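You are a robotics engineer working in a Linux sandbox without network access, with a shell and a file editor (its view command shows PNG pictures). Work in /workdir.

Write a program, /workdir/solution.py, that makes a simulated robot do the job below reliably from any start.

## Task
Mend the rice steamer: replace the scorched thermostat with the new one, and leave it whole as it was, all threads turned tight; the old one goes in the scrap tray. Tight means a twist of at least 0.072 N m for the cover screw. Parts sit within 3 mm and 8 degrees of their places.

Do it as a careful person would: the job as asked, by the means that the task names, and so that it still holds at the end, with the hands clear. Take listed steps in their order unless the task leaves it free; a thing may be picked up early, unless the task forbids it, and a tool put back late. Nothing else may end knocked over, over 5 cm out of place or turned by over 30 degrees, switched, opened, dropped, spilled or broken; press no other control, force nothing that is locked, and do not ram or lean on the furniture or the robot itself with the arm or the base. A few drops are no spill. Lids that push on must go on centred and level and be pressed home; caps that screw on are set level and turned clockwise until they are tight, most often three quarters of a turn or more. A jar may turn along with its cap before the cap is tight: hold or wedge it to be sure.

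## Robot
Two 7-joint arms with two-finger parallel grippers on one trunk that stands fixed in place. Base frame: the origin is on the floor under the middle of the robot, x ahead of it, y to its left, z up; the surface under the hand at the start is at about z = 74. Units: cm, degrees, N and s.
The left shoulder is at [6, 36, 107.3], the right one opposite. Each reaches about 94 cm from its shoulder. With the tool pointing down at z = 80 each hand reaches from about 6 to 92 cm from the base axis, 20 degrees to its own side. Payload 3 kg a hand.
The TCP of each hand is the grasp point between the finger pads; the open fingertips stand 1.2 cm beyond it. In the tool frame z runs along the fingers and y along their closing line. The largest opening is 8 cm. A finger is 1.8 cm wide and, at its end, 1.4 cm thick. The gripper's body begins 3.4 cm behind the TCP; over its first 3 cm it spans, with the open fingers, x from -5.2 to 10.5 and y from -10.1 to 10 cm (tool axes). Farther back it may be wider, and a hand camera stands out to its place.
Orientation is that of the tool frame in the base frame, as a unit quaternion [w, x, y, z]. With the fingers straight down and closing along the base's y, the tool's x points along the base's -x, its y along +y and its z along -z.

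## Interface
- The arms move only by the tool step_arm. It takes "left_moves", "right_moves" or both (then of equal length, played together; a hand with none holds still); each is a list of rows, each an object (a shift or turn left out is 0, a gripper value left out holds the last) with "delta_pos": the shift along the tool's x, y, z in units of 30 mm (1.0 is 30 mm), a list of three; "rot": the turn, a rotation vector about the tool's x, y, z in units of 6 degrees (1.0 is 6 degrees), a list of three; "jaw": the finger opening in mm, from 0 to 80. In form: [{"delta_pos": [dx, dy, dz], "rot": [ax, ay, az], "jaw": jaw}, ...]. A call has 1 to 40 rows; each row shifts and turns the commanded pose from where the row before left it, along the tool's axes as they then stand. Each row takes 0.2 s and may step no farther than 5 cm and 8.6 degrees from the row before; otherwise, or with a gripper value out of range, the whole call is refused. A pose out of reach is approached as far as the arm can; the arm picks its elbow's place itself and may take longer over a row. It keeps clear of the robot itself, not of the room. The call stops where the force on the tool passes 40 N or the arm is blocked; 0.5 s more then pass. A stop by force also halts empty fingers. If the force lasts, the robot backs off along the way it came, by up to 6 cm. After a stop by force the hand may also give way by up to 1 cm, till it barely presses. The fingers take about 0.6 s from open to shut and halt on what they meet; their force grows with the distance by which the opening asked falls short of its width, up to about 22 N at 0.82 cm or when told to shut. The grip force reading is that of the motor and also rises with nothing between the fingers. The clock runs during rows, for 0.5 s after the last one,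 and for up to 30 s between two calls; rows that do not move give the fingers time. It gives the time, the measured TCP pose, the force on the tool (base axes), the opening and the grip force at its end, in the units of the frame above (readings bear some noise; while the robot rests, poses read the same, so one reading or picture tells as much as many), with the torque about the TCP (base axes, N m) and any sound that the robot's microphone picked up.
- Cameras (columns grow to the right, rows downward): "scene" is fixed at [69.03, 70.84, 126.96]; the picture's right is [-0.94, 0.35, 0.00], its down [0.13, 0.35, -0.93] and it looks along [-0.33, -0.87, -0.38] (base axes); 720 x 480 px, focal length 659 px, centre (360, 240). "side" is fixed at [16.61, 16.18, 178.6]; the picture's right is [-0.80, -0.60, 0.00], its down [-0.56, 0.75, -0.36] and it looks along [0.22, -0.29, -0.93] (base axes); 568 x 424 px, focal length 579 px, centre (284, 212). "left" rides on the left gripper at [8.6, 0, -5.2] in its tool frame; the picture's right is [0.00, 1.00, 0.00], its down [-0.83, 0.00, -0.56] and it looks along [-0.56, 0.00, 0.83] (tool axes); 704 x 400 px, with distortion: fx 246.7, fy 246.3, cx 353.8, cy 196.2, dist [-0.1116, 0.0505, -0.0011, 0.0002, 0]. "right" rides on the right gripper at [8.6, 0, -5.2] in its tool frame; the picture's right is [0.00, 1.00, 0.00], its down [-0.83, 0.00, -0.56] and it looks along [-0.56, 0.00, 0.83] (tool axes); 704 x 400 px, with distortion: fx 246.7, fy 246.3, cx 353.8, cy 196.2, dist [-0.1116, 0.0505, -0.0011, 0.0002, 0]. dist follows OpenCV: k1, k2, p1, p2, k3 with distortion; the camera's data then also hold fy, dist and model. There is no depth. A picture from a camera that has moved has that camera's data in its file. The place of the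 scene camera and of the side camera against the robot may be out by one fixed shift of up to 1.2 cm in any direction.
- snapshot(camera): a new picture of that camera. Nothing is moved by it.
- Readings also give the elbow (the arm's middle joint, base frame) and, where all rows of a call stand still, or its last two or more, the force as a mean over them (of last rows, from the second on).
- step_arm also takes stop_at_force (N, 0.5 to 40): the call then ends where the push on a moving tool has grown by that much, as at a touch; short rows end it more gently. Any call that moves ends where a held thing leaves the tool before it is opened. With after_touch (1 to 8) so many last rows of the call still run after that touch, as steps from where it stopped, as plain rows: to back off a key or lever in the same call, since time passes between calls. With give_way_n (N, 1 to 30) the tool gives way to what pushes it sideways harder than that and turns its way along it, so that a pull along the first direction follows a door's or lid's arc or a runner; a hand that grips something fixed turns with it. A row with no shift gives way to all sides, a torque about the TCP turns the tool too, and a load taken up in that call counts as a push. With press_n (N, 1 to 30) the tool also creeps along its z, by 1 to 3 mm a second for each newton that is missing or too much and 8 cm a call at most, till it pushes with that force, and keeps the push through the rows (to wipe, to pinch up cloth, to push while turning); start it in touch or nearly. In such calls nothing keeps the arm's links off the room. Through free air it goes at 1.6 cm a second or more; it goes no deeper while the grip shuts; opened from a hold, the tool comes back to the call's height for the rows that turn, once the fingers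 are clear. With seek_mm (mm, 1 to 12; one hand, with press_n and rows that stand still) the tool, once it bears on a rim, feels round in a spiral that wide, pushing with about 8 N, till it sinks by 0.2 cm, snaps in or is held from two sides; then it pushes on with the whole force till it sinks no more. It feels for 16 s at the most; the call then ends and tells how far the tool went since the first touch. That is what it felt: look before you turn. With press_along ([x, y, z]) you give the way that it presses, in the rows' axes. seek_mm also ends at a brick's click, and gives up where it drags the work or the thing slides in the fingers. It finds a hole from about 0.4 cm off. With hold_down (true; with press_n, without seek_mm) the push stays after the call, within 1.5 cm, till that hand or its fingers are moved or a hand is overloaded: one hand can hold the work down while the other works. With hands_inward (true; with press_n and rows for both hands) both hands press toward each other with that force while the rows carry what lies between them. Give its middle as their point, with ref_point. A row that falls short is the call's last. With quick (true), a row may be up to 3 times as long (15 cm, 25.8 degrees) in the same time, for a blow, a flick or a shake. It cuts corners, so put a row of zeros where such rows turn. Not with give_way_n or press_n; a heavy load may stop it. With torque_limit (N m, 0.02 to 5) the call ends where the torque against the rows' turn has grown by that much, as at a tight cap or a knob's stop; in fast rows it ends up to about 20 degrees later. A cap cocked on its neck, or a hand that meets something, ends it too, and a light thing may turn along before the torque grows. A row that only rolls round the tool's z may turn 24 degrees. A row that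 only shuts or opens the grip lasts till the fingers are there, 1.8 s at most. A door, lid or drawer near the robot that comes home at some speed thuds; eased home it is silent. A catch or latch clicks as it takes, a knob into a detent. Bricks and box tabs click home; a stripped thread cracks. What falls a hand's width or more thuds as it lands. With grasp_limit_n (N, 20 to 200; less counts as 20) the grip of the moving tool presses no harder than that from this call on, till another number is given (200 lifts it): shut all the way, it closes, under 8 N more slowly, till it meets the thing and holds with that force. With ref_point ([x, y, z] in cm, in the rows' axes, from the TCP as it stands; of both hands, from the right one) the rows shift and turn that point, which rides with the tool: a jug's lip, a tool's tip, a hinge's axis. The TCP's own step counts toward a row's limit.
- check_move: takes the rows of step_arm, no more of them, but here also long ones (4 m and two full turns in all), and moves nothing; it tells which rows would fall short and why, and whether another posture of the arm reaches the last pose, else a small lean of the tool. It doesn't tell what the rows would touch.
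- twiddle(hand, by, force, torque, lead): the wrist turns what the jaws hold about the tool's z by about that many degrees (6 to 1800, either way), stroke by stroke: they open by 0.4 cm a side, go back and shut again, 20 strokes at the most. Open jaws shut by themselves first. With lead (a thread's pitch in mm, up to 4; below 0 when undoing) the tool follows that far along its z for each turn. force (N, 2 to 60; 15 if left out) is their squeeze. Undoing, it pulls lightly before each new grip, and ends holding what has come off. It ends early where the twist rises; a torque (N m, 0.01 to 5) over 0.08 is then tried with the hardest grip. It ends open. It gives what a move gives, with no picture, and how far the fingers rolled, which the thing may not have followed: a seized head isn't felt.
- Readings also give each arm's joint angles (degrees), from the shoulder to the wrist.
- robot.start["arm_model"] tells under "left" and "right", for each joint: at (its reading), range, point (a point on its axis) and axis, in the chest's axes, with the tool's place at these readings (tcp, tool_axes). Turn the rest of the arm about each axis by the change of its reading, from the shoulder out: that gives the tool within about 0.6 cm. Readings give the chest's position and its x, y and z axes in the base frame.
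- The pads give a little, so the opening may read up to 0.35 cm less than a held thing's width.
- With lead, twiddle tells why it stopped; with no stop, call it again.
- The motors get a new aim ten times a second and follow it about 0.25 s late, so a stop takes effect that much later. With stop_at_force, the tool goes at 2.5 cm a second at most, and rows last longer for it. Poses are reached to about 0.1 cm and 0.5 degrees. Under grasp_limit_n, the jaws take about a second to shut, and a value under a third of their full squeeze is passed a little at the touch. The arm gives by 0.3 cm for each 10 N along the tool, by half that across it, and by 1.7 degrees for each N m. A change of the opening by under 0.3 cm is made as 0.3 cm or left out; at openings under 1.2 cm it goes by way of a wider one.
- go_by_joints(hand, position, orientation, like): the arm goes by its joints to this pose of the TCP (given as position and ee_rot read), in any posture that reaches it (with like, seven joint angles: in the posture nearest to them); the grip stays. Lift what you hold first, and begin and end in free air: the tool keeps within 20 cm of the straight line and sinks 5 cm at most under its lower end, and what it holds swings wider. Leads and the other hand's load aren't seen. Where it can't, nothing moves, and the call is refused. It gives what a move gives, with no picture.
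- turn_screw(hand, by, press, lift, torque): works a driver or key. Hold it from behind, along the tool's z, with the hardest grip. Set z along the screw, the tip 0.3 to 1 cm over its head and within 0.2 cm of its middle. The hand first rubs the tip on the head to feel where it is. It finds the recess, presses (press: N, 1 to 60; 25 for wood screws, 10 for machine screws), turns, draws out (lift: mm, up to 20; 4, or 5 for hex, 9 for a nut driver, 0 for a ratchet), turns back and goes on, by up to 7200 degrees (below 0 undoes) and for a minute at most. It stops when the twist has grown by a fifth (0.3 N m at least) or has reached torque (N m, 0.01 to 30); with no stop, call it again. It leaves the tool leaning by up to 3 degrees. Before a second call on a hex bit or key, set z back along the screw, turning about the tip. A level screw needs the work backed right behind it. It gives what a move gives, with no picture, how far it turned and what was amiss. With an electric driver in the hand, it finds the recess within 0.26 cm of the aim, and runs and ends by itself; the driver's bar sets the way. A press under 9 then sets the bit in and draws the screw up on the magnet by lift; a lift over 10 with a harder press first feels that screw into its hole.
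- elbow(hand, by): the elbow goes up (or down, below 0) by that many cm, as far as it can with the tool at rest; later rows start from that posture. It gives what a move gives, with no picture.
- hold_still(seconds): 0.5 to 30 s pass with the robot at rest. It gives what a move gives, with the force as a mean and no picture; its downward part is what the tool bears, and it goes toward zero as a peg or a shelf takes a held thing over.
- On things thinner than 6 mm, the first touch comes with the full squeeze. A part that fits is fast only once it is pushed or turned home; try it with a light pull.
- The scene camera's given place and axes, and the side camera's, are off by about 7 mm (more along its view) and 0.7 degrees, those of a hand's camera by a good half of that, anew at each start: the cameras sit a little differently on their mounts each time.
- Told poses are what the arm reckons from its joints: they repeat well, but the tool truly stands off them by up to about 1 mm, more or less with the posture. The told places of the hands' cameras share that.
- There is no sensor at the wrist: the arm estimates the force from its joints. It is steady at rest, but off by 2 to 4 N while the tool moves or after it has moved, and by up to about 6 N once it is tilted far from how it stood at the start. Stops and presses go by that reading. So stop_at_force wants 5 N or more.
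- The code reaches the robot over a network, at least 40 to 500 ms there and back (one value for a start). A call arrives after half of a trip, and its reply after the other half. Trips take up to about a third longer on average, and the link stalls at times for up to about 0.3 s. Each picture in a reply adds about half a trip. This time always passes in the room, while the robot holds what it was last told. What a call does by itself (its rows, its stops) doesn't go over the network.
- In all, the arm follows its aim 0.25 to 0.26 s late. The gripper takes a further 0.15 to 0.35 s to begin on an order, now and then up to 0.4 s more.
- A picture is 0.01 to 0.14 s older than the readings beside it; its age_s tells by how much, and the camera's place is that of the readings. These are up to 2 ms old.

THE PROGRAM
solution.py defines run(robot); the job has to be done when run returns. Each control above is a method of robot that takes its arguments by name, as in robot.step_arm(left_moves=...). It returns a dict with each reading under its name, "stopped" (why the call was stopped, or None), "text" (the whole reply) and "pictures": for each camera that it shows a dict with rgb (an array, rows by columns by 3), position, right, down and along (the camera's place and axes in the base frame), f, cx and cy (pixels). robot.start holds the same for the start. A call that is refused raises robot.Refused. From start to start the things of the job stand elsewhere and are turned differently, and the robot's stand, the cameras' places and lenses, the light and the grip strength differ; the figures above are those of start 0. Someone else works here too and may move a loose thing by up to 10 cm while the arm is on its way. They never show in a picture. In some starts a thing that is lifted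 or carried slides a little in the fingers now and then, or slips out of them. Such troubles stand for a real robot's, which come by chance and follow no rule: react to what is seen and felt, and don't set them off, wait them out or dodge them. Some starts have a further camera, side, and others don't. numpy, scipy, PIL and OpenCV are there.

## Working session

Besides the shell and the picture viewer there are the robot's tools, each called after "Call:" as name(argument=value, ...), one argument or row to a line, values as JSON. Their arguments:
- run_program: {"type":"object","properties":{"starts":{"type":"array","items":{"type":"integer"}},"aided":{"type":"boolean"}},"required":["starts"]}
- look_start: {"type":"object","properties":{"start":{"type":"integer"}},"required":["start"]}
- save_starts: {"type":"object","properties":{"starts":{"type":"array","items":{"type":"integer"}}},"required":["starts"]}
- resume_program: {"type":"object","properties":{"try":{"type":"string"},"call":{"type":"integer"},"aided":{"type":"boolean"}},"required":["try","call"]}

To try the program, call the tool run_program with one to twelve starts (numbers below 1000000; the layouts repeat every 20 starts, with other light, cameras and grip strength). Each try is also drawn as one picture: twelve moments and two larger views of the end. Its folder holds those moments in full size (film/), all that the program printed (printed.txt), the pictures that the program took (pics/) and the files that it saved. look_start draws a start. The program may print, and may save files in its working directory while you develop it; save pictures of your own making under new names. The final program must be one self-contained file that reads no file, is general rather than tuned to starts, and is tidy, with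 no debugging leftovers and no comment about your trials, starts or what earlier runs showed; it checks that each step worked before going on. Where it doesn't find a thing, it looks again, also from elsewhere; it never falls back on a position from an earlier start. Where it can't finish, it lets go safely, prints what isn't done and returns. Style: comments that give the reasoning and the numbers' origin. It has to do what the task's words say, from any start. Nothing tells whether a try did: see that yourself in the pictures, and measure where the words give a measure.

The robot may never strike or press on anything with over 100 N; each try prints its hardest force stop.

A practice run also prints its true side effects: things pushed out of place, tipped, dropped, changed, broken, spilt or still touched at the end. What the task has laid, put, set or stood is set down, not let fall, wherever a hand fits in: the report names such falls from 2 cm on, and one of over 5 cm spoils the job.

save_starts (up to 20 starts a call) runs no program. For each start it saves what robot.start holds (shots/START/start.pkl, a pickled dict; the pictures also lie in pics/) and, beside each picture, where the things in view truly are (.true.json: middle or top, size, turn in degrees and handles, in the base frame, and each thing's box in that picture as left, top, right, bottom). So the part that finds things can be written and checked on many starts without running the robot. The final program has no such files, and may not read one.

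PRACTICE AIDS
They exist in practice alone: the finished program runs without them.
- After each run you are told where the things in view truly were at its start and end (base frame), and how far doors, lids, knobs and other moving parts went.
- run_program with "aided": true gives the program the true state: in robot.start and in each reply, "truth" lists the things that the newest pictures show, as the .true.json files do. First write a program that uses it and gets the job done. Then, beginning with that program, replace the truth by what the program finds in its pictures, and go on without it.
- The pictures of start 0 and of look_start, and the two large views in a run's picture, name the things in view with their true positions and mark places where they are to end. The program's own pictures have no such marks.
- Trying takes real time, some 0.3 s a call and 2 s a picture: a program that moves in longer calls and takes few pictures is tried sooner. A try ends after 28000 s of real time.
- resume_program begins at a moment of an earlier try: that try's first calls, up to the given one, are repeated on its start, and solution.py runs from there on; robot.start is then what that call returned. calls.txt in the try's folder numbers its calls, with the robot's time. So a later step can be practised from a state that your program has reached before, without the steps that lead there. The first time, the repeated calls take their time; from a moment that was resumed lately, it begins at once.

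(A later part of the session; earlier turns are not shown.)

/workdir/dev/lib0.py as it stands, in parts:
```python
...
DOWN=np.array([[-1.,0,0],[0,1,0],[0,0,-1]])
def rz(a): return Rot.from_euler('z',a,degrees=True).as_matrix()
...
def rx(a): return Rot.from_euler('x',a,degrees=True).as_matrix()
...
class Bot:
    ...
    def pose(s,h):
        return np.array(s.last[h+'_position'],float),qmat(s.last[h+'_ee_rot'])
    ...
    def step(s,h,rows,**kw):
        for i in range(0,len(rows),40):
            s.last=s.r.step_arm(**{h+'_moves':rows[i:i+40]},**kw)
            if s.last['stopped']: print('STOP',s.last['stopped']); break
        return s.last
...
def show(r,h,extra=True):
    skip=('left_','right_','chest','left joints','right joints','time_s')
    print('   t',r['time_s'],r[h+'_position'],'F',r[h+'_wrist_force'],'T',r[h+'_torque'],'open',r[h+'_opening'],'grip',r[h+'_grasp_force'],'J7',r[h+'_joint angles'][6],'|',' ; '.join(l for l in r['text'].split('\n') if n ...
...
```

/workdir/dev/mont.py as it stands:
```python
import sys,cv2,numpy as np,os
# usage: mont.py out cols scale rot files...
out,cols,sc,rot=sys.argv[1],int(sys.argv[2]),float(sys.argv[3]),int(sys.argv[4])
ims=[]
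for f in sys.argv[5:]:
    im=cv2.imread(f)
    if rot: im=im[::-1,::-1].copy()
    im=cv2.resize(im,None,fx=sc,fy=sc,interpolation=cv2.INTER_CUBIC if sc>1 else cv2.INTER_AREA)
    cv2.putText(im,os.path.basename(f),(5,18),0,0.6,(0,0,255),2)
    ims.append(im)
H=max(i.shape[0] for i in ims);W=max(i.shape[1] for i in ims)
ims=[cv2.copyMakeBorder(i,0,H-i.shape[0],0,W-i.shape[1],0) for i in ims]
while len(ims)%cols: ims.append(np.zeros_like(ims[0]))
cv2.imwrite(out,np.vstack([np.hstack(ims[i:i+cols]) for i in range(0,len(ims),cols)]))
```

View /tmp/m.png

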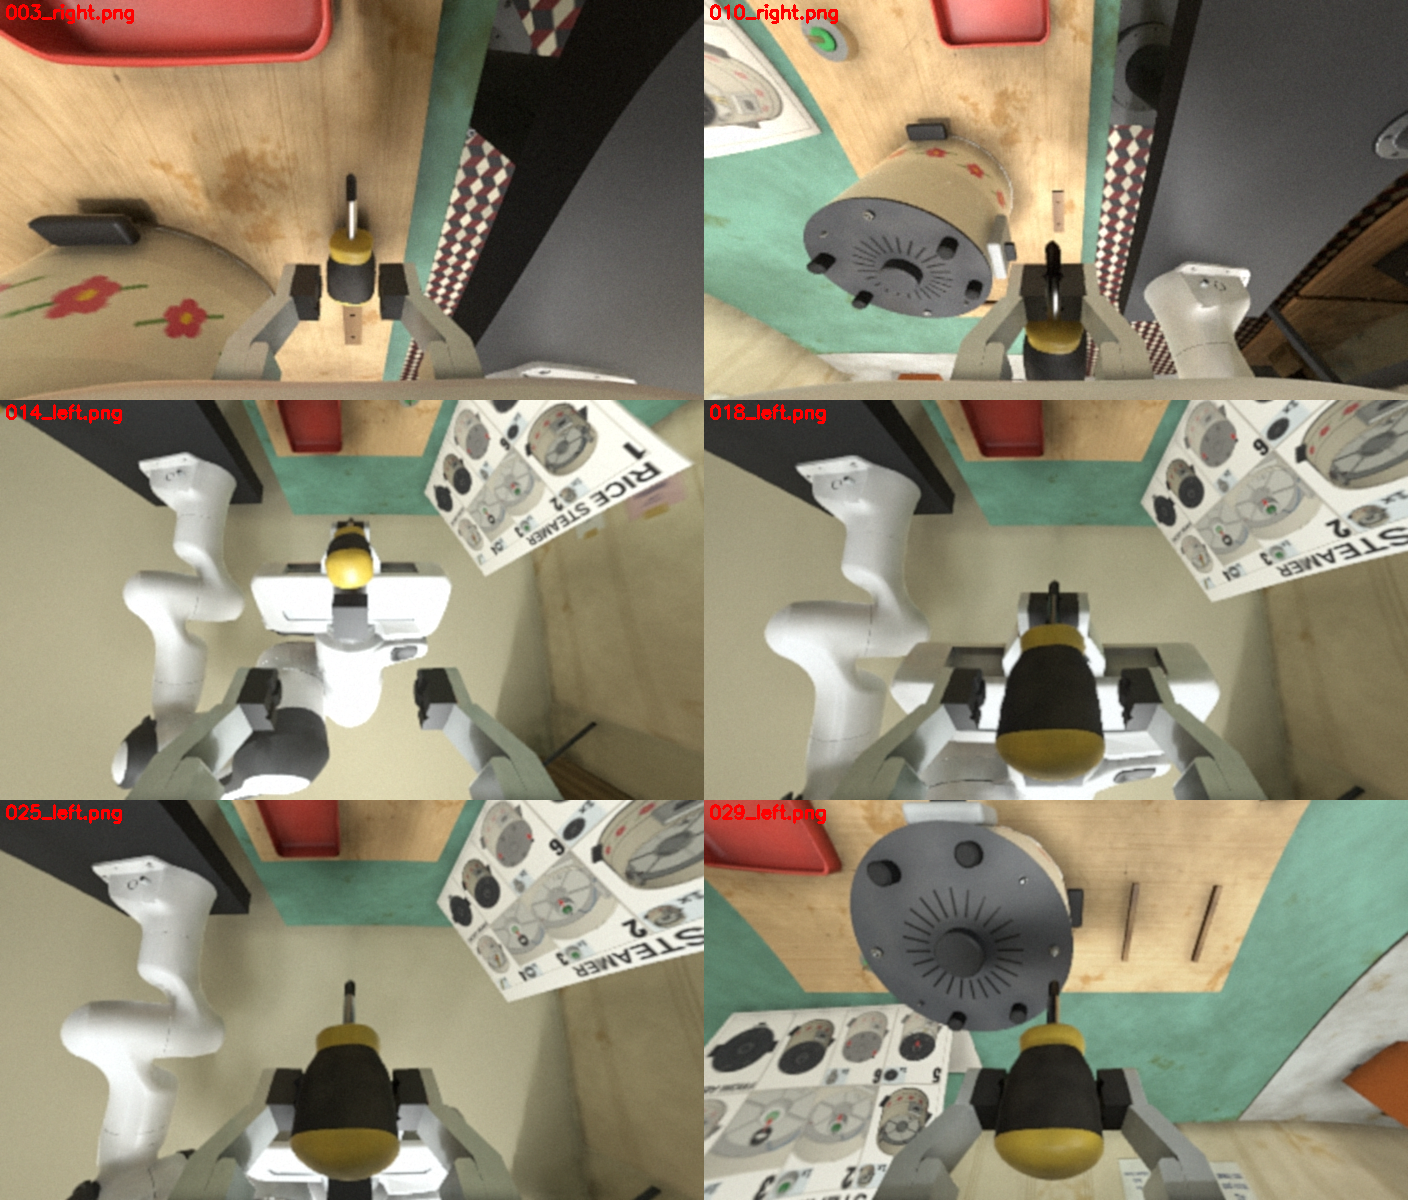

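View /tmp/m2.png

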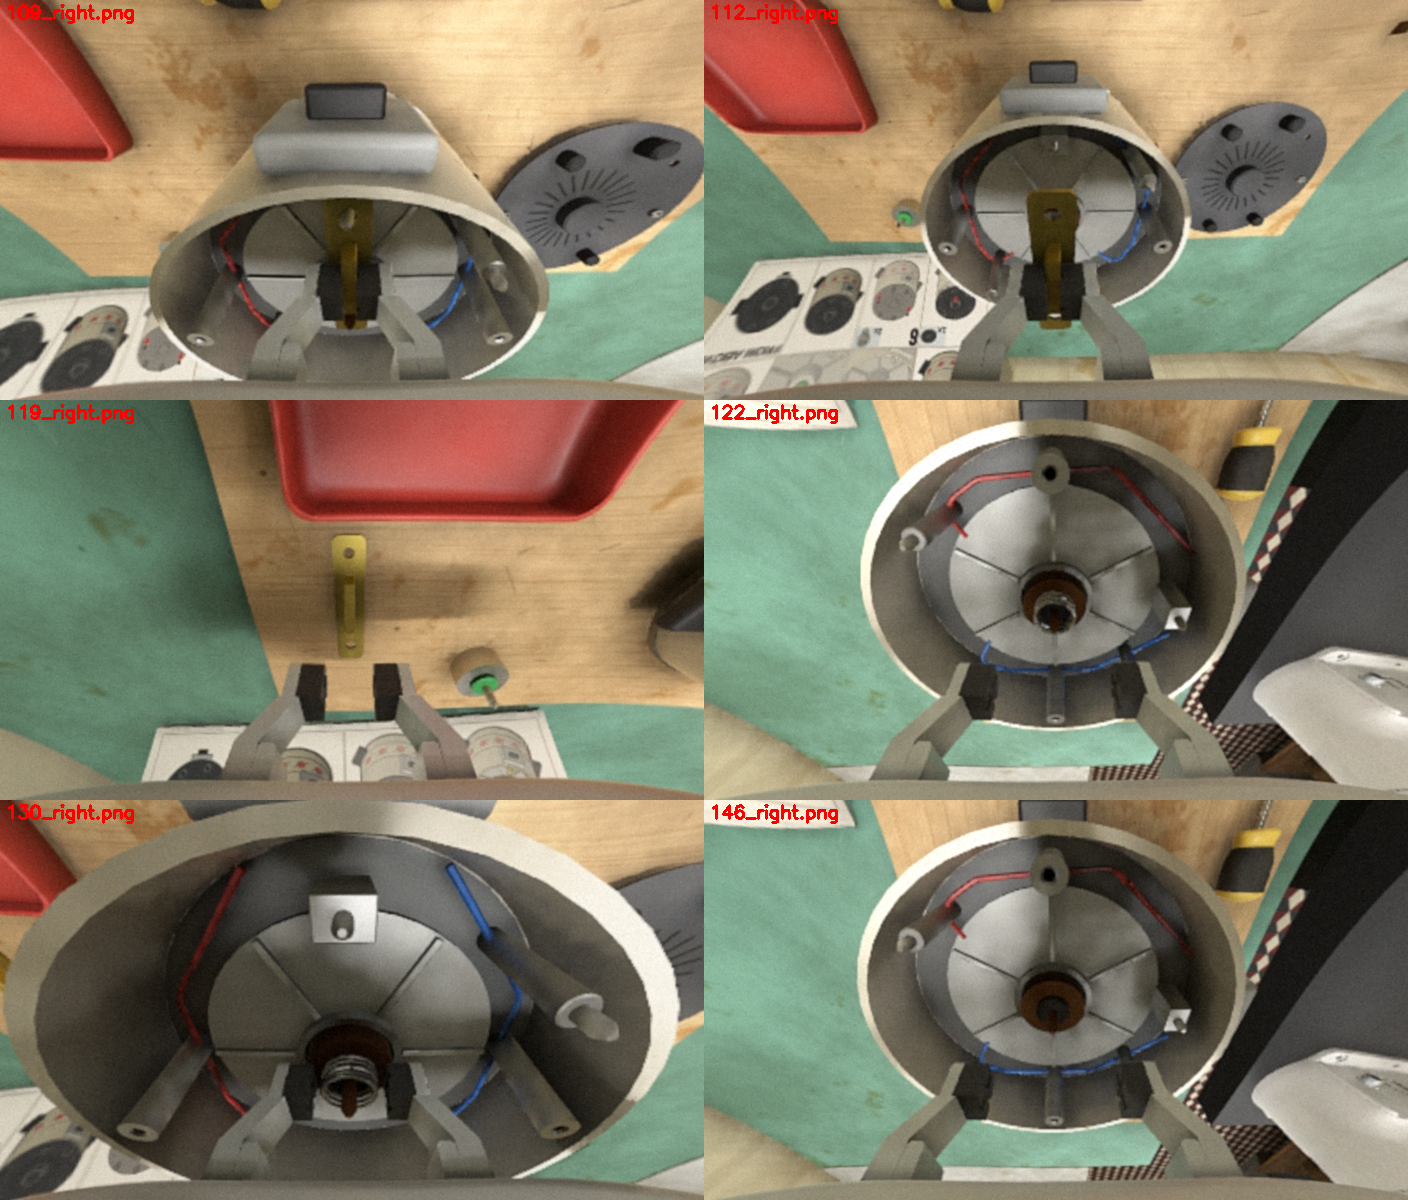

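```bash
cd /workdir; tail -3 runs/016_start0/calls.txt; tail -c 2500 runs/016_start0/printed.txt; tail -32 runs/011_start0/solution.py
```

```text
147 489.1 s step_arm
148 489.3 s snapshot
149 491.9 s step_arm
    [43.87, 8.71, 89.64] [0.7, 0.2, 2.7] open 1.4 0.5 [('switch le', [44.4, 8.7, 88.8], -90.0, 0)] stopped in row 20 (right hand): the forc
    [43.79, 8.75, 89.75] [1.4, 1.1, 1.7] open 0.55 22.4 [('switch le', [44.4, 8.8, 88.8], -90.0, 0)] 
    [43.75, 8.76, 92.01] [0.1, 0.7, -0.8] open 0.55 22.0 [('thermosta', [47.7, 8.7, 87.6], -90.0, 0), ('switch le', [44.4, 8.8, 91.1], -90.0, 0)] 
    [48.91, -21.04, 76.72] [0.2, 0.5, 1.2] open 0.55 22.2 [('switch le', [49.5, -21.0, 75.8], -90.0, 0)] stopped in row 8 (right hand): the force
    [49.0, -20.99, 81.96] [0.1, 0.6, -0.2] open 2.03 0.1 [('switch le', [49.5, -21.0, 75.8], -90.0, 0)] 
    [47.74, 8.72, 88.23] [-0.9, 0.2, 0.9] open 3.04 0.1 [('thermosta', [47.7, 8.7, 87.6], -90.0, 0)] stopped in row 18 (right hand): the forc
    [47.68, 8.73, 88.37] [-0.4, 0.0, 0.4] open 2.38 12.9 [('thermosta', [47.7, 8.7, 87.6], -90.0, 0)] 
    [47.67, 8.67, 91.94] [0.1, 1.0, -0.8] open 2.38 13.2 [('thermosta', [47.7, 8.7, 91.2], -90.0, 0), ('scorched ', [47.8, 8.7, 87.1], -91.0, 0)] 
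    [55.33, -11.49, 78.36] [0.1, -0.2, 1.5] open 2.38 13.1 [('new therm', [55.3, -11.5, 77.1], 156.0, 0), ('thermosta', [55.4, -11.5, 77.6], -90.0, 0)] stopped in row 16 (right hand): the forc
    [55.3, -11.46, 83.04] [-0.2, 1.7, 0.4] open 3.47 0.1 [('new therm', [55.3, -11.5, 77.1], 156.0, 0), ('thermosta', [55.4, -11.5, 77.6], -90.0, 0)] 
    [47.76, 8.71, 87.43] [0.4, 0.6, 3.3] open 4.6 0.1 [('scorched ', [47.8, 8.7, 87.1], -91.0, 0)] stopped in row 22 (right hand): the forc
    [47.61, 8.7, 87.54] [0.3, 0.9, 1.7] open 3.71 21.7 [('scorched ', [47.8, 8.7, 87.2], -91.0, 0)] 
    [47.72, 8.7, 87.74] [-3.0, -0.8, -0.6] open 3.71 21.3 [('scorched ', [47.9, 8.7, 87.3], -91.0, 1)] 
    [47.73, 8.7, 88.28] [0.8, -1.0, -0.8] open 3.71 22.2 [('scorched ', [47.8, 8.7, 87.9], -91.0, 0)] 
    [47.71, 8.66, 88.91] [0.7, 1.1, -1.1] open 3.71 21.6 [('scorched ', [47.9, 8.7, 88.5], -91.0, 0)] 
    [37.92, -17.07, 77.94] [0.1, 0.9, 1.0] open 3.71 22.5 [('scorched ', [38.1, -17.1, 77.6], -90.0, 0)] stopped in row 13 (right hand): the forc
        if jaw is not None: rows[0]['jaw']=jaw
        r=s.step(h,rows,**kw)
        p1,R1=s.pose(h)
        print(h,'go',p.round(2),'err',(p1-p).round(2),round(np.degrees(Rot.from_matrix(R1.T@R).magnitude()),2),'F',r[h+'_wrist_force'],'J',r[h+'_joint angles'],'t',r['time_s'])
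        return r
    def snap(s,cam,name=None):
        r=s.r.snapshot(camera=cam)
        pic=r['pictures'][cam]
        if name: pickle.dump({'pic':pic,'state':{k:v for k,v in s.last.items() if k!='pictures'},'truth':r.get('truth')},open(name+'.pkl','wb'))
        return pic
def cam_pose(pos,R):
    return np.array(pos,float)-R@np.array([8.6,0,-5.2])
def show(r,h,extra=True):
    skip=('left_','right_','chest','left joints','right joints','time_s')
    print('   t',r['time_s'],r[h+'_position'],'F',r[h+'_wrist_force'],'T',r[h+'_torque'],'open',r[h+'_opening'],'grip',r[h+'_grasp_force'],'J7',r[h+'_joint angles'][6],'|',' ; '.join(l for l in r['text'].split('\n') if not l.startswith(skip)))
def truth(r,*names):
    for t in r.get('truth') or []:
        if any(n in t['name'] for n in names): print('      TRUE',t['name'],t.get('centre'),t.get('size'),'yaw',t.get('yaw'),'tilt',t.get('tilt'),t.get('foot_top_z'))
def run(robot):
    b=Bot(robot)
    r=b.go('left',[50.3,32,79],DOWN,step=2)
    r=b.go('left',[50.3,32,76],DOWN,step=0.3,stop_at_force=6); show(r,'left')
    r=b.step('left',[{'jaw':70},{}]); truth(r,'cover')
    b.go('left',[48,33,100],DOWN); truth(b.last,'cover'); b.snap('left')
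    R=ry(34)@DOWN
    b.go('right',cam_pose([47,8.6,104],R),R); b.snap('right')
    b.go('right',[47.8,8.6,94],DOWN); b.snap('right')
    R=rz(90)@DOWN
    b.go('right',[47.8,8.6,98],R); b.go('right',[47.8,8.6,93],R); b.snap('right')
    b.go('right',[45,8.6,93],R); b.snap('right')
    b.go('right',[42,8.6,93],R); b.snap('right')
    b.go('right',[45,0,100],R)
```

```bash
cd /workdir; cat >> dev/lib0.py <<'EOF'
class X:
    """exploration helper"""
    def __init__(s,robot,h='right'):
        s.b=Bot(robot); s.h=h; s.r=robot
    def go(s,p,R=DOWN,**kw):
        rows=s.b.rows(s.h,np.array(p,float),R,kw.pop('step',4),kw.pop('turn',8))
        if 'jaw' in kw: rows[0]['jaw']=kw.pop('jaw')
        return s.b.step(s.h,rows,**kw)
    def jaw(s,j,n=1,**kw): return s.b.step(s.h,[{'jaw':j}]+[{}]*n,**kw)
    def pos(s): return s.b.pose(s.h)[0]
    def T(s,name,i=0):
        l=[t for t in s.b.last.get('truth') or [] if name in t['name']]
        return l[i] if len(l)>i else None
    def tr(s,tag,*n):
        r=s.b.last;h=s.h
        print(tag,'t%.0f'%r['time_s'],r[h+'_position'],r[h+'_wrist_force'],'o',r[h+'_opening'],r[h+'_grasp_force'],[(t['name'][:9],t.get('centre'),t['yaw'],t.get('tilt')) for t in r.get('truth') or [] if any(k in t['name'] for k in n)],(r['stopped'] or '')[:14])
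    def snap(s,c=None): return s.b.snap(c or s.h)
EOF
cat dev/lib0.py > solution.py; cat >> solution.py <<'EOF'
def run(robot):
    x=X(robot); go=x.go; tr=x.tr
    go([55.3,-11.5,96],jaw=55); x.snap(); go([55.3,-11.5,82]); x.snap(); go([55.3,-11.5,77.55],step=1); go([55.3,-11.5,77.55]); x.jaw(0); tr('grip','new','spring')
    go([55.3,-11.5,96]); tr('up','new','spring'); x.snap()
    go([47.7,8.7,96]); tr('over','new','spring','upturned')
    for off in (0.5,0.35,0.2,0.0):
        go([47.7+off,8.7,89.5]); go([47.7+off,8.7,89.5]); tr('above','new')
        go([47.7+off,8.7,87.2],step=0.15,stop_at_force=5); tr('off %g'%off,'new','upturned')
    x.jaw(46); tr('open','new','spring'); go([47.7,8.7,96]); tr('left','new','spring');x.snap()
    go([49,-21,96],jaw=14); go([48.9,-21,79]); go([48.9,-21,76.75],step=1);  go([48.9,-21,76.75]); x.jaw(0); tr('lever','lever')
    go([49,-21,96]); go([43.8,8.7,96]); tr('over','lever'); x.snap()
    for off in (0.4,0.3,0.2,0.1,0.0):
        go([43.8,8.7+off,91.5]); go([43.8,8.7+off,91.5]); tr('above','lever')
        go([43.8,8.7+off,89.4],step=0.15,stop_at_force=5); tr('off %g'%off,'lever','new')
    x.jaw(14); tr('open','lever','new','spring'); go([43.8,8.7,96]); tr('left','lever','new','spring');x.snap()
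    go([45,-20,110]); x.h='left'
    go([50.3,32,100],jaw=60); x.snap(); go([50.3,32,80]); go([50.3,32,78.15],step=1); go([50.3,32,78.15]); tr('cover','cover'); x.jaw(0); tr('cover','cover')
    go([50.3,32,95],step=2); tr('up','cover'); x.snap(); go([47.7,8.7,95]); tr('over','cover','upturned'); x.snap()
EOF
```

```text
(no output)
```

Call:
resume_program(
  try="runs/016_start0",
  call=149,
  aided=true,
)

```text
start 0: the program ran to its end; ended at 579 s after 62 calls; force stops 0; side effects: rc cover is still touched; picture: runs/017_start0/film.png
truly, at the start (base frame, cm): new thermostat middle [55.3, -11.5, 77.1], turned 156.0 degrees; rice steamer bottom cover middle [47.8, 8.5, 90.7], turned -90.0 degrees; cover screw middle [47.8, 16.1, 89.9], turned -90.0 degrees; cover screw middle [47.8, 0.9, 89.9], turned -90.0 degrees; scrap top [37.8, -17.0, 75.6], turned -90.0 degrees; upturned rice steamer middle [46.7, 8.5, 82.9], turned -90.0 degrees; rice steamer job board middle [44.8, 8.5, 75.1], turned -90.0 degrees; rice steamer leaflet middle [75.2, -21.4, 87.3], turned -86.0 degrees; scrap tray middle [37.8, -17.0, 76.6], turned -90.0 degrees; stubby screwdriver middle [31.8, 0.0, 76.8], turned -90.0 degrees
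truly, at the end (base frame, cm): new thermostat middle [54.9, 9.3, 86.8], turned 50.0 degrees; switch lever middle [44.5, 8.7, 88.5], turned -90.0 degrees; rice steamer bottom cover middle [47.5, 8.7, 94.0], turned -90.0 degrees; cover screw middle [47.7, 16.3, 93.1], turned 153.0 degrees; cover screw middle [47.5, 1.0, 93.2], turned -96.0 degrees; scorched thermostat middle [47.7, 8.8, 87.1], turned -84.0 degrees; scrap top [37.8, -17.0, 75.6], turned -90.0 degrees; upturned rice steamer middle [46.6, 8.7, 82.9], turned -90.0 degrees; rice steamer job board middle [44.8, 8.5, 75.1], turned -90.0 degrees; stubby screwdriver middle [31.8, 0.0, 76.8], turned -90.0 degrees; scrap tray middle [37.8, -17.0, 76.6], turned -90.0 degrees; rice steamer leaflet middle [75.2, -21.4, 87.3], turned -86.0 degrees
ose now lies on the row's line, as far along as the tool got
off 0.3 t544 [43.82, 9.0, 90.62] [1.4, 1.3, 2.9] o 0.55 21.8 [('new therm', [54.9, 9.3, 86.8], 50.0, 140), ('switch le', [44.5, 9.0, 89.7], -90.0, 0)] stopped in row
above t546 [43.79, 8.88, 91.46] [0.1, 0.4, -0.5] o 0.55 22.1 [('switch le', [44.5, 8.9, 90.6], -90.0, 0)] 
STOP stopped in row 9 (right hand): the force on the tool changed by as much as was asked; the commanded pose now lies on the row's line, as far along as the tool got
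off 0.2 t549 [43.81, 8.89, 90.48] [0.6, 0.4, 1.6] o 0.55 21.7 [('new therm', [54.9, 9.3, 86.8], 50.0, 140), ('switch le', [44.5, 8.9, 89.6], -90.0, 0)] stopped in row
above t550 [43.77, 8.79, 91.55] [0.8, 0.4, -0.5] o 0.55 21.9 [('switch le', [44.4, 8.8, 90.6], -90.0, 0)] 
STOP stopped in row 15 (right hand): the force on the tool changed by as much as was asked; the commanded pose now lies on the row's line, as far along as the tool got
off 0.1 t554 [43.76, 8.82, 89.74] [0.6, 0.8, 1.9] o 0.55 21.8 [('new therm', [54.9, 9.3, 86.8], 50.0, 140), ('switch le', [44.4, 8.8, 88.8], -90.0, 0)] stopped in row
above t556 [43.87, 8.77, 91.58] [-0.7, 0.9, 0.3] o 0.55 22.0 [('switch le', [44.5, 8.8, 90.6], -90.0, 0)] 
STOP stopped in row 15 (right hand): the force on the tool changed by as much as was asked; the commanded pose now lies on the row's line, as far along as the tool got
off 0 t560 [43.81, 8.7, 89.74] [0.3, 0.7, 1.3] o 0.55 21.6 [('new therm', [54.9, 9.3, 86.8], 50.0, 140), ('switch le', [44.5, 8.7, 88.8], -90.0, 0)] stopped in row
open t561 [43.8, 8.7, 89.74] [0.3, 0.8, 1.3] o 1.44 0.1 [('new therm', [54.9, 9.3, 86.8], 50.0, 140), ('thermosta', [55.2, 9.4, 86.4], -72.0, 141), ('switch le', [44.5, 8.7, 88.5], -90.0, 6)] 
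left t562 [43.79, 8.7, 95.96] [-0.2, 1.2, -0.6] o 1.44 0.0 [('new therm', [54.9, 9.3, 86.8], 50.0, 140), ('thermosta', [55.2, 9.4, 86.4], -72.0, 141), ('switch le', [44.5, 8.7, 88.5], -90.0, 6)] 
cover t572 [50.31, 32.05, 78.14] [0.6, 0.1, 0.8] o 6.04 0.0 [('rice stea', [50.3, 32.0, 77.1], -90.0, 0)] 
cover t573 [50.31, 32.02, 78.14] [0.0, -0.2, 1.2] o 3.94 22.2 [('rice stea', [50.3, 32.0, 77.1], -90.0, 0)] 
up t576 [50.44, 32.01, 95.03] [-0.3, 0.5, -1.7] o 3.94 22.1 [('rice stea', [50.4, 32.0, 94.0], -90.0, 0)] 
over t578 [47.58, 8.72, 94.89] [0.4, 0.6, -0.3] o 3.94 22.1 [('rice stea', [47.5, 8.7, 93.9], -90.0, 0), ('cover scr', [47.7, 16.4, 93.0], 153.0, 0), ('cover scr', [47.5, 1.0, 93.1], -96.0, 0), ('upturned ', [46.6, 8.7, 82.9], -90.0, 0)]
```

```bash
cd /workdir; grep -v STOP runs/017_start0/printed.txt | cut -c1-250 | head -30; ls runs/017_start0/pics | grep png; python dev/mont.py /tmp/m.png 2 1 0 $(ls runs/017_start0/pics/*.png | head -6)
```

```text
grip t502 [55.23, -11.5, 77.55] [0.4, 0.4, 1.4] o 3.71 22.3 [('new therm', [55.3, -11.5, 77.2], 156.0, 0), ('thermosta', [55.4, -11.5, 77.6], -90.0, 0)] 
up t503 [55.35, -11.66, 96.06] [0.1, 0.8, -1.3] o 3.71 22.0 [('new therm', [55.4, -11.7, 95.7], 156.0, 0), ('thermosta', [55.5, -11.6, 96.1], -90.0, 0)] 
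over t506 [47.57, 8.75, 95.84] [-0.2, 0.2, -0.7] o 3.71 22.4 [('new therm', [47.6, 8.7, 95.4], 156.0, 0), ('thermosta', [47.7, 8.8, 95.9], -90.0, 0), ('upturned ', [46.7, 8.7, 82.9], -90.0, 0)] 
above t508 [48.56, 8.71, 90.03] [12.8, 1.2, 17.7] o 3.71 22.2 [('new therm', [49.4, 8.7, 90.0], 141.0, 51)] 
off 0.5 t509 [48.5, 8.65, 89.51] [0.6, -0.3, 1.1] o 3.71 21.7 [('new therm', [49.6, 8.7, 89.7], 133.0, 57), ('upturned ', [46.7, 8.7, 82.9], -90.0, 0)] stopped in row
above t511 [48.16, 8.73, 89.7] [6.2, -0.4, 6.8] o 3.71 22.2 [('new therm', [49.3, 8.7, 89.9], 133.0, 57)] 
off 0.35 t513 [48.33, 8.72, 89.67] [1.5, 0.1, 2.2] o 3.71 22.2 [('new therm', [49.4, 8.7, 89.9], 133.0, 57), ('upturned ', [46.7, 8.7, 82.9], -90.0, 0)] stopped in row
above t514 [48.09, 8.71, 89.77] [9.7, 0.4, 8.1] o 3.71 22.2 [('new therm', [49.2, 8.7, 90.0], 133.0, 57)] 
off 0.2 t516 [48.12, 8.73, 89.77] [2.8, 0.2, 2.7] o 3.71 22.3 [('new therm', [49.2, 8.7, 90.0], 133.0, 57), ('upturned ', [46.7, 8.7, 82.9], -90.0, 0)] stopped in row
above t518 [47.94, 8.72, 89.83] [11.0, -0.1, 10.6] o 3.71 22.1 [('new therm', [49.1, 8.7, 90.1], 134.0, 56)] 
off 0 t519 [48.01, 8.72, 89.8] [0.2, 0.8, 1.9] o 3.67 22.1 [('new therm', [49.2, 8.7, 90.1], 134.0, 56), ('upturned ', [46.6, 8.7, 82.9], -90.0, 0)] stopped in row
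open t521 [47.99, 8.71, 89.77] [-1.0, 0.8, -0.4] o 4.56 0.0 [('new therm', [54.9, 9.3, 86.8], 50.0, 140), ('thermosta', [55.2, 9.4, 86.4], -72.0, 141)] 
left t522 [47.69, 8.72, 96.02] [0.6, -0.6, 0.2] o 4.56 0.0 [('new therm', [54.9, 9.3, 86.8], 50.0, 140), ('thermosta', [55.2, 9.4, 86.4], -72.0, 141)] 
lever t531 [48.87, -20.97, 76.74] [-0.5, 0.3, 0.4] o 0.55 22.1 [('switch le', [49.5, -21.0, 75.8], -90.0, 1)] 
over t535 [43.62, 8.7, 96.14] [-0.4, 1.0, 1.1] o 0.55 22.5 [('switch le', [44.3, 8.7, 95.2], -90.0, 1)] 
above t538 [43.78, 9.14, 91.56] [0.8, 0.7, 0.8] o 0.55 21.6 [('switch le', [44.5, 9.1, 90.6], -90.0, 1)] 
off 0.4 t540 [43.77, 9.13, 90.62] [-0.2, -0.1, 3.0] o 0.55 22.6 [('new therm', [54.9, 9.3, 86.8], 50.0, 140), ('switch le', [44.5, 9.1, 89.7], -90.0, 1)] stopped in row
above t542 [43.82, 8.99, 91.48] [0.6, 0.2, 0.7] o 0.55 22.0 [('switch le', [44.5, 9.0, 90.6], -90.0, 1)] 
off 0.3 t544 [43.82, 9.0, 90.62] [1.4, 1.3, 2.9] o 0.55 21.8 [('new therm', [54.9, 9.3, 86.8], 50.0, 140), ('switch le', [44.5, 9.0, 89.7], -90.0, 0)] stopped in row
above t546 [43.79, 8.88, 91.46] [0.1, 0.4, -0.5] o 0.55 22.1 [('switch le', [44.5, 8.9, 90.6], -90.0, 0)] 
off 0.2 t549 [43.81, 8.89, 90.48] [0.6, 0.4, 1.6] o 0.55 21.7 [('new therm', [54.9, 9.3, 86.8], 50.0, 140), ('switch le', [44.5, 8.9, 89.6], -90.0, 0)] stopped in row
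above t550 [43.77, 8.79, 91.55] [0.8, 0.4, -0.5] o 0.55 21.9 [('switch le', [44.4, 8.8, 90.6], -90.0, 0)] 
off 0.1 t554 [43.76, 8.82, 89.74] [0.6, 0.8, 1.9] o 0.55 21.8 [('new therm', [54.9, 9.3, 86.8], 50.0, 140), ('switch le', [44.4, 8.8, 88.8], -90.0, 0)] stopped in row
above t556 [43.87, 8.77, 91.58] [-0.7, 0.9, 0.3] o 0.55 22.0 [('switch le', [44.5, 8.8, 90.6], -90.0, 0)] 
off 0 t560 [43.81, 8.7, 89.74] [0.3, 0.7, 1.3] o 0.55 21.6 [('new therm', [54.9, 9.3, 86.8], 50.0, 140), ('switch le', [44.5, 8.7, 88.8], -90.0, 0)] stopped in row
open t561 [43.8, 8.7, 89.74] [0.3, 0.8, 1.3] o 1.44 0.1 [('new therm', [54.9, 9.3, 86.8], 50.0, 140), ('thermosta', [55.2, 9.4, 86.4], -72.0, 141), ('switch le', [44.5, 8.7, 88.5], -90.0, 6)] 
left t562 [43.79, 8.7, 95.96] [-0.2, 1.2, -0.6] o 1.44 0.0 [('new therm', [54.9, 9.3, 86.8], 50.0, 140), ('thermosta', [55.2, 9.4, 86.4], -72.0, 141), ('switch le', [44.5, 8.7, 88.5], -90.0, 6)] 
cover t572 [50.31, 32.05, 78.14] [0.6, 0.1, 0.8] o 6.04 0.0 [('rice stea', [50.3, 32.0, 77.1], -90.0, 0)] 
cover t573 [50.31, 32.02, 78.14] [0.0, -0.2, 1.2] o 3.94 22.2 [('rice stea', [50.3, 32.0, 77.1], -90.0, 0)] 
up t576 [50.44, 32.01, 95.03] [-0.3, 0.5, -1.7] o 3.94 22.1 [('rice stea', [50.4, 32.0, 94.0], -90.0, 0)] 
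179_right.png
181_right.png
186_right.png
203_right.png
211_right.png
230_right.png
233_left.png
239_left.png
241_left.png
```

View /tmp/m.png

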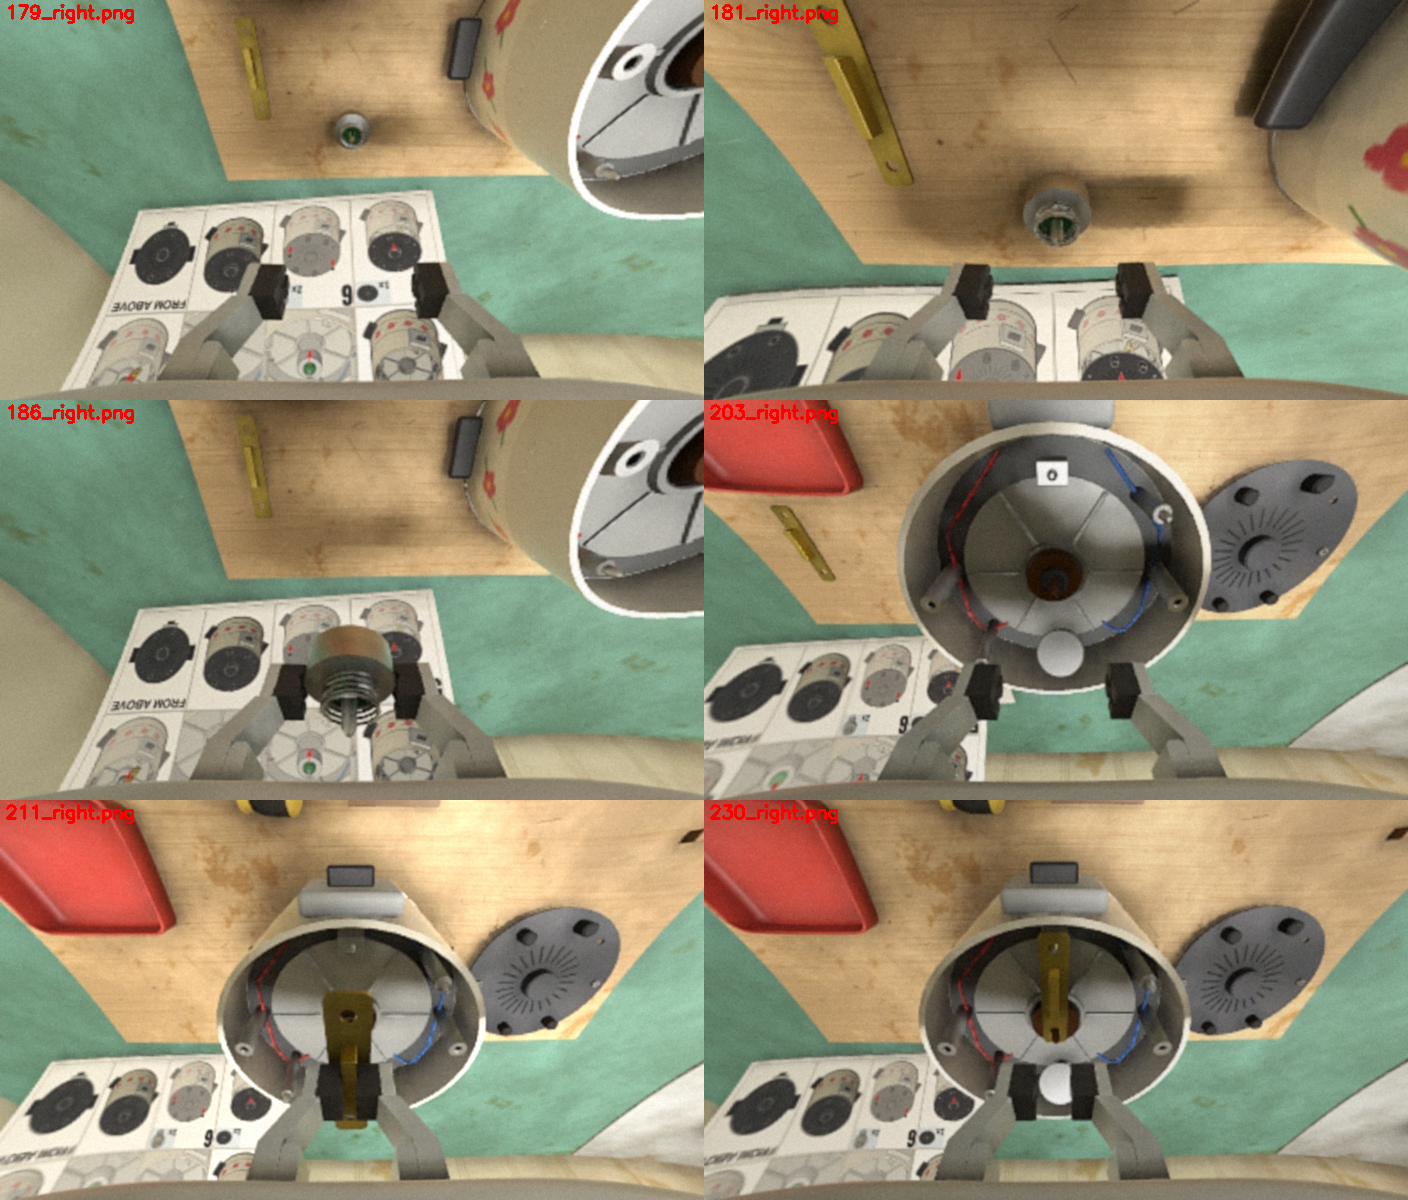

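```bash
cd /workdir; paste <(sed -n 120,150p runs/016_start0/calls.txt) <(sed -n 120,150p runs/017_start0/calls.txt); ls runs/017_start0/film
```

```text
120 445.6 s step_arm	120 445.6 s step_arm
121 445.8 s snapshot	121 445.8 s snapshot
122 449.0 s step_arm	122 449.0 s step_arm
123 449.2 s snapshot	123 449.2 s snapshot
124 451.8 s step_arm	124 451.8 s step_arm
125 452.0 s snapshot	125 452.0 s snapshot
126 454.7 s step_arm	126 454.7 s step_arm
127 459.7 s step_arm	127 459.7 s step_arm
128 459.9 s snapshot	128 459.9 s snapshot
129 461.0 s step_arm	129 461.0 s step_arm
130 462.7 s step_arm	130 462.7 s step_arm
131 463.8 s step_arm	131 463.8 s step_arm
132 465.1 s step_arm	132 465.1 s step_arm
133 466.6 s step_arm	133 466.6 s step_arm
134 467.8 s step_arm	134 467.9 s step_arm
135 468.0 s snapshot	135 468.1 s snapshot
136 470.2 s step_arm	136 470.4 s step_arm
137 471.9 s step_arm	137 472.1 s step_arm
138 475.2 s step_arm	138 476.4 s step_arm
139 476.7 s step_arm	139 478.1 s step_arm
140 477.8 s step_arm	140 479.2 s step_arm
141 478.0 s snapshot	141 479.4 s snapshot
142 479.7 s step_arm	142 481.1 s step_arm
143 482.8 s step_arm	143 484.2 s step_arm
144 483.0 s snapshot	144 484.4 s snapshot
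145 486.2 s step_arm	145 487.6 s step_arm
146 486.4 s snapshot	146 487.8 s snapshot
147 489.1 s step_arm	147 490.4 s step_arm
148 489.3 s snapshot	148 490.7 s snapshot
149 491.9 s step_arm	149 493.3 s step_arm
	150 495.2 s step_arm
00_376s.png
01_396s.png
02_396s.png
03_421s.png
04_446s.png
05_470s.png
06_470s.png
07_495s.png
08_522s.png
09_550s.png
10_550s.png
11_579s.png
```

View /workdir/runs/017_start0/film.png

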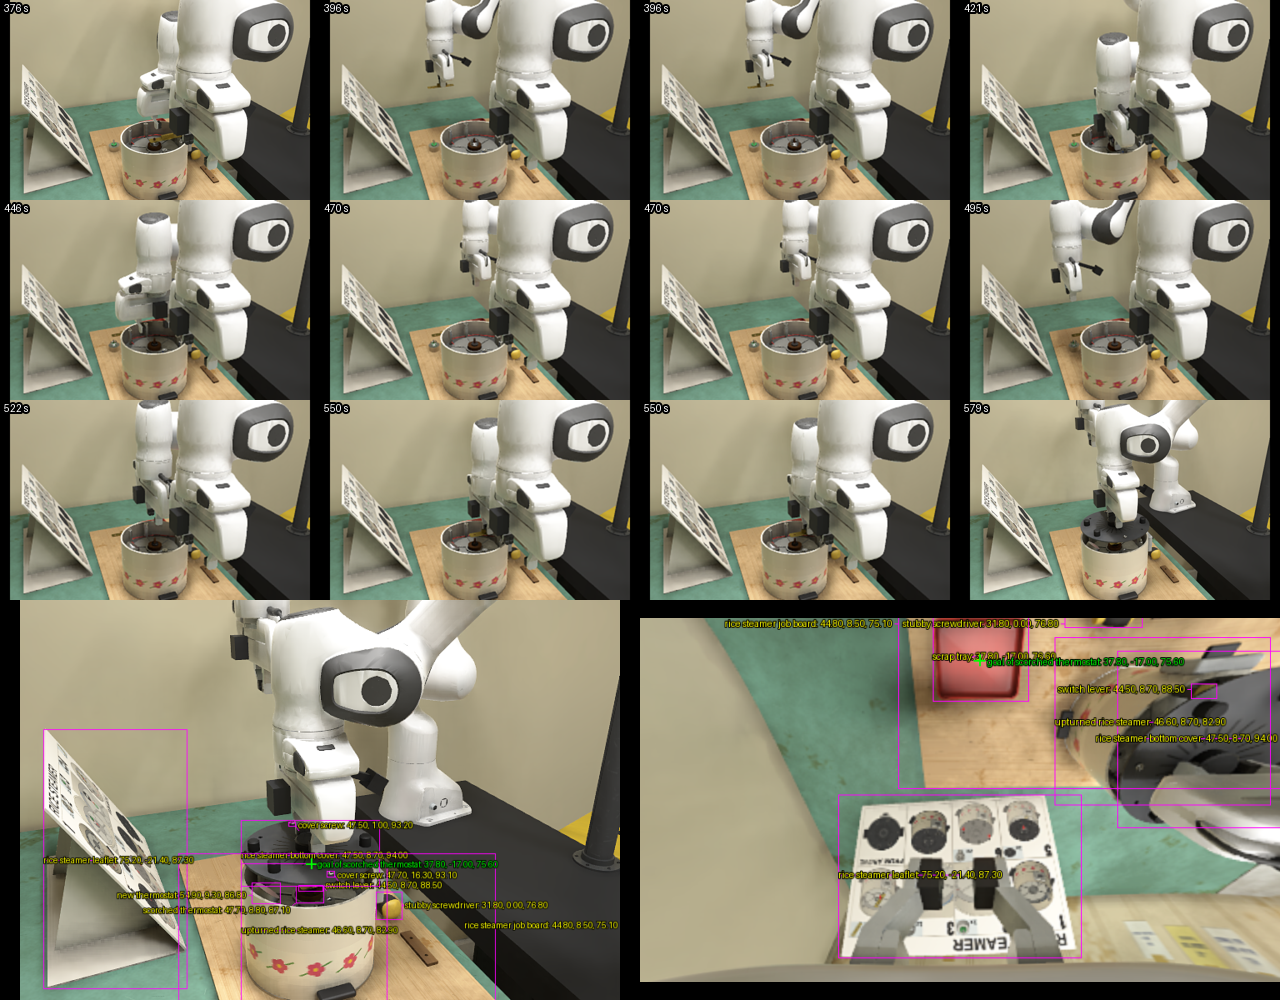

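```bash
cd /workdir; sed -i "s/if s.last\['stopped'\]: print('STOP',s.last\['stopped'\]); break/if s.last['stopped']: break/" dev/lib0.py; cat dev/lib0.py > solution.py; cat >> solution.py <<'EOF'
def run(robot):
    x=X(robot); go=x.go; tr=x.tr
    c=np.array(x.T('driver')['centre']); S=np.array(x.T('bottom cover')['centre'])
    print(c,S)
    a=rx(7)@np.array([0,-1.,0]); G=np.array([c[0],c[1]+2.6,76.8])
    RR=rx(7)@rz(90)@DOWN; pR=G+a*5.6; pR[2]=76.62
    go([pR[0],pR[1],100],RR,jaw=25); go([pR[0],pR[1],80],RR); x.snap(); go(pR,RR,step=1); go(pR,RR); x.jaw(0); tr('grip','driver')
    p,R=x.b.pose('right'); Gt=R.T@(G-p); at=R.T@a
    go([pR[0],pR[1],100],RR,step=2); tr('up','driver'); x.snap()
    Ra=rx(45)@rz(90)@DOWN; pa=np.array([45,0,108.]); go(pa,Ra); go(pa,Ra); tr('show','driver')
    G2=pa+Ra@Gt; a2=Ra@at; RB=rx(-45)@DOWN
    x.h='left'
    go(G2-a2*12,RB,jaw=48); x.snap(); go(G2-a2*5,RB); x.snap(); tr('near','driver')
    print(robot.check_move(left_moves=x.b.rows('left',G2,RB,1))['text'][:300])
    go(G2,RB,step=1); go(G2,RB); tr('at','driver'); print(G2); x.snap(); x.snap('right')
    x.jaw(0); tr('shut','driver'); x.h='right'; x.jaw(30); tr('ropen','driver'); go(pa-Ra[:,2]*8,Ra); x.snap(); x.snap('left'); tr('rback','driver')
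    go([45,-25,112]); x.h='left'
    P=S+[0,7.6,0]
    go([P[0],P[1],104]); x.snap(); go([P[0],P[1],98.6]); go([P[0],P[1],98.6]); tr('over','driver','screw'); x.snap()
    r=robot.turn_screw(hand='left',by=-720,press=10,lift=4); x.b.last=r; show(r,'left'); tr('turned','driver','screw','upturned'); x.snap()
EOF
```

```text
(no output)
```

Call:
run_program(
  starts=[0,20],
  aided=true,
)

```text
start 0: the program ran to its end; ended at 98 s after 32 calls; force stops 0; side effects: rc driver is still touched; picture: runs/018_start0/film.png
truly, at the start (base frame, cm): new thermostat middle [55.3, -11.5, 77.1], turned 156.0 degrees; rice steamer bottom cover middle [47.8, 8.5, 90.7], turned -90.0 degrees; cover screw middle [47.8, 16.1, 89.9], turned -90.0 degrees; cover screw middle [47.8, 0.9, 89.9], turned -90.0 degrees; scrap top [37.8, -17.0, 75.6], turned -90.0 degrees; upturned rice steamer middle [46.7, 8.5, 82.9], turned -90.0 degrees; rice steamer job board middle [44.8, 8.5, 75.1], turned -90.0 degrees; rice steamer leaflet middle [75.2, -21.4, 87.3], turned -86.0 degrees; scrap tray middle [37.8, -17.0, 76.6], turned -90.0 degrees; stubby screwdriver middle [31.8, 0.0, 76.8], turned -90.0 degrees
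truly, at the end (base frame, cm): new thermostat middle [55.3, -11.5, 77.1], turned 156.0 degrees; rice steamer bottom cover middle [47.8, 8.5, 90.7], turned -90.0 degrees; cover screw middle [47.8, 16.1, 90.1], turned -99.0 degrees; cover screw middle [47.8, 0.9, 89.9], turned -90.0 degrees; scrap top [37.8, -17.0, 75.6], turned -90.0 degrees; stubby screwdriver middle [47.7, 15.7, 95.3], turned -111.0 degrees; upturned rice steamer middle [46.8, 8.5, 82.9], turned -90.0 degrees; rice steamer job board middle [44.8, 8.5, 75.1], turned -90.0 degrees; scrap tray middle [37.8, -17.0, 76.6], turned -90.0 degrees; rice steamer leaflet middle [75.2, -21.4, 87.3], turned -86.0 degrees
[31.8  0.  76.8] [47.8  8.5 90.7]
grip t9 [31.84, -3.02, 76.61] [1.7, 0.9, -0.1] o 0.55 22.2 [('stubby sc', [31.9, 0.0, 76.8], -89.0, 0)] 
up t12 [31.77, -3.04, 99.97] [0.8, 1.3, -1.1] o 0.55 22.2 [('stubby sc', [31.8, 0.0, 100.2], -89.0, 0)] 
show t16 [44.92, 0.0, 107.98] [1.7, -1.1, -1.3] o 0.55 22.7 [('stubby sc', [45.0, 2.2, 110.0], -89.0, 39)] 
near t19 [45.0, 7.84, 115.13] [-0.4, -1.3, -1.0] o 4.8 0.1 [('stubby sc', [45.0, 2.2, 110.0], -89.0, 39)] 
every row is in reach
at t22 [45.01, 4.31, 111.61] [0.0, -0.1, 0.0] o 4.8 0.2 [('stubby sc', [45.0, 2.2, 110.0], -89.0, 39)] 
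[ 44.99158205   4.3047802  111.6181344 ]
shut t24 [45.02, 4.32, 111.61] [-0.3, 0.0, -0.7] o 3.12 21.7 [('stubby sc', [45.0, 2.2, 110.0], -90.0, 38)] 
ropen t26 [44.93, -0.02, 107.95] [2.0, -2.1, 0.0] o 3.04 0.1 [('stubby sc', [45.0, 2.2, 110.0], -90.0, 38)] 
rback t27 [45.02, -5.61, 113.68] [-0.3, 0.5, -1.2] o 3.04 0.1 [('stubby sc', [45.0, 2.2, 110.0], -90.0, 38)] 
over t35 [47.89, 16.14, 98.61] [-0.6, -0.4, 0.4] o 3.12 21.7 [('cover scr', [47.8, 16.1, 89.9], -90.0, 0), ('cover scr', [47.8, 0.9, 89.9], -90.0, 0), ('stubby sc', [47.9, 15.7, 96.0], -85.0, 83)] 
   t 97.6 [47.87, 16.06, 97.92] F [-1.1, 0.8, 0.4] T [0.14, 0.07, -0.05] open 3.12 grip 22.4 J7 0.6 | turned: -719.0
turned t98 [47.87, 16.06, 97.92] [-1.1, 0.8, 0.4] o 3.12 22.4 [('cover scr', [47.8, 16.1, 90.1], -99.0, 0), ('cover scr', [47.8, 0.9, 89.9], -90.0, 0), ('stubby sc', [47.7, 15.7, 95.3], -111.0, 83), ('upturned ', [46.8, 8.5, 82.9], -90.0, 0)]

start 20: the program crashed; ended at 0 s after 0 calls; force stops 0; side effects: none; picture: runs/018_start20/film.png
truly, at the start (base frame, cm): new thermostat middle [55.3, -11.5, 77.1], turned 156.0 degrees; rice steamer bottom cover middle [47.8, 8.5, 90.7], turned -90.0 degrees; cover screw middle [47.8, 16.1, 89.9], turned -90.0 degrees; cover screw middle [47.8, 0.9, 89.9], turned -90.0 degrees; scrap top [37.8, -17.0, 75.6], turned -90.0 degrees; rice steamer leaflet middle [75.1, -21.4, 87.3], turned -86.0 degrees; upturned rice steamer middle [46.7, 8.5, 82.9], turned -90.0 degrees; scrap tray middle [37.8, -17.0, 76.6], turned -90.0 degrees; rice steamer job board middle [44.8, 8.5, 75.1], turned -90.0 degrees
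truly, at the end (base frame, cm): new thermostat middle [55.3, -11.5, 77.1], turned 156.0 degrees; rice steamer bottom cover middle [47.8, 8.5, 90.7], turned -90.0 degrees; cover screw middle [47.8, 16.1, 89.9], turned -90.0 degrees; cover screw middle [47.8, 0.9, 89.9], turned -90.0 degrees; scrap top [37.8, -17.0, 75.6], turned -90.0 degrees; rice steamer leaflet middle [75.1, -21.4, 87.3], turned -86.0 degrees; upturned rice steamer middle [46.7, 8.5, 82.9], turned -90.0 degrees; scrap tray middle [37.8, -17.0, 76.6], turned -90.0 degrees; rice steamer job board middle [44.8, 8.5, 75.1], turned -90.0 degrees
Traceback (most recent call last):
  File "solution.py", line 74, in run
    c=np.array(x.T('driver')['centre']); S=np.array(x.T('bottom cover')['centre'])
               ~~~~~~~~~~~~~^^^^^^^^^^
TypeError: 'NoneType' object is not subscriptable
```

```bash
cd /workdir; ls -lt runs | head -4
```

```text
total 72
drwxr-xr-x 4 agent agent 4096 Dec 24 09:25 018_start0
drwxr-xr-x 4 agent agent 4096 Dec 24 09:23 018_start20
drwxr-xr-x 4 agent agent 4096 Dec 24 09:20 017_start0
```

```bash
cd /workdir; python dev/mont.py /tmp/m.png 2 1 0 $(ls runs/018_start0/pics/*.png | grep -v /000_ | tail -8); tail -5 runs/018_start0/calls.txt
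```

```text
28 34.3 s step_arm
29 35.2 s step_arm
30 35.4 s snapshot
31 97.6 s turn_screw
32 97.8 s snapshot
```

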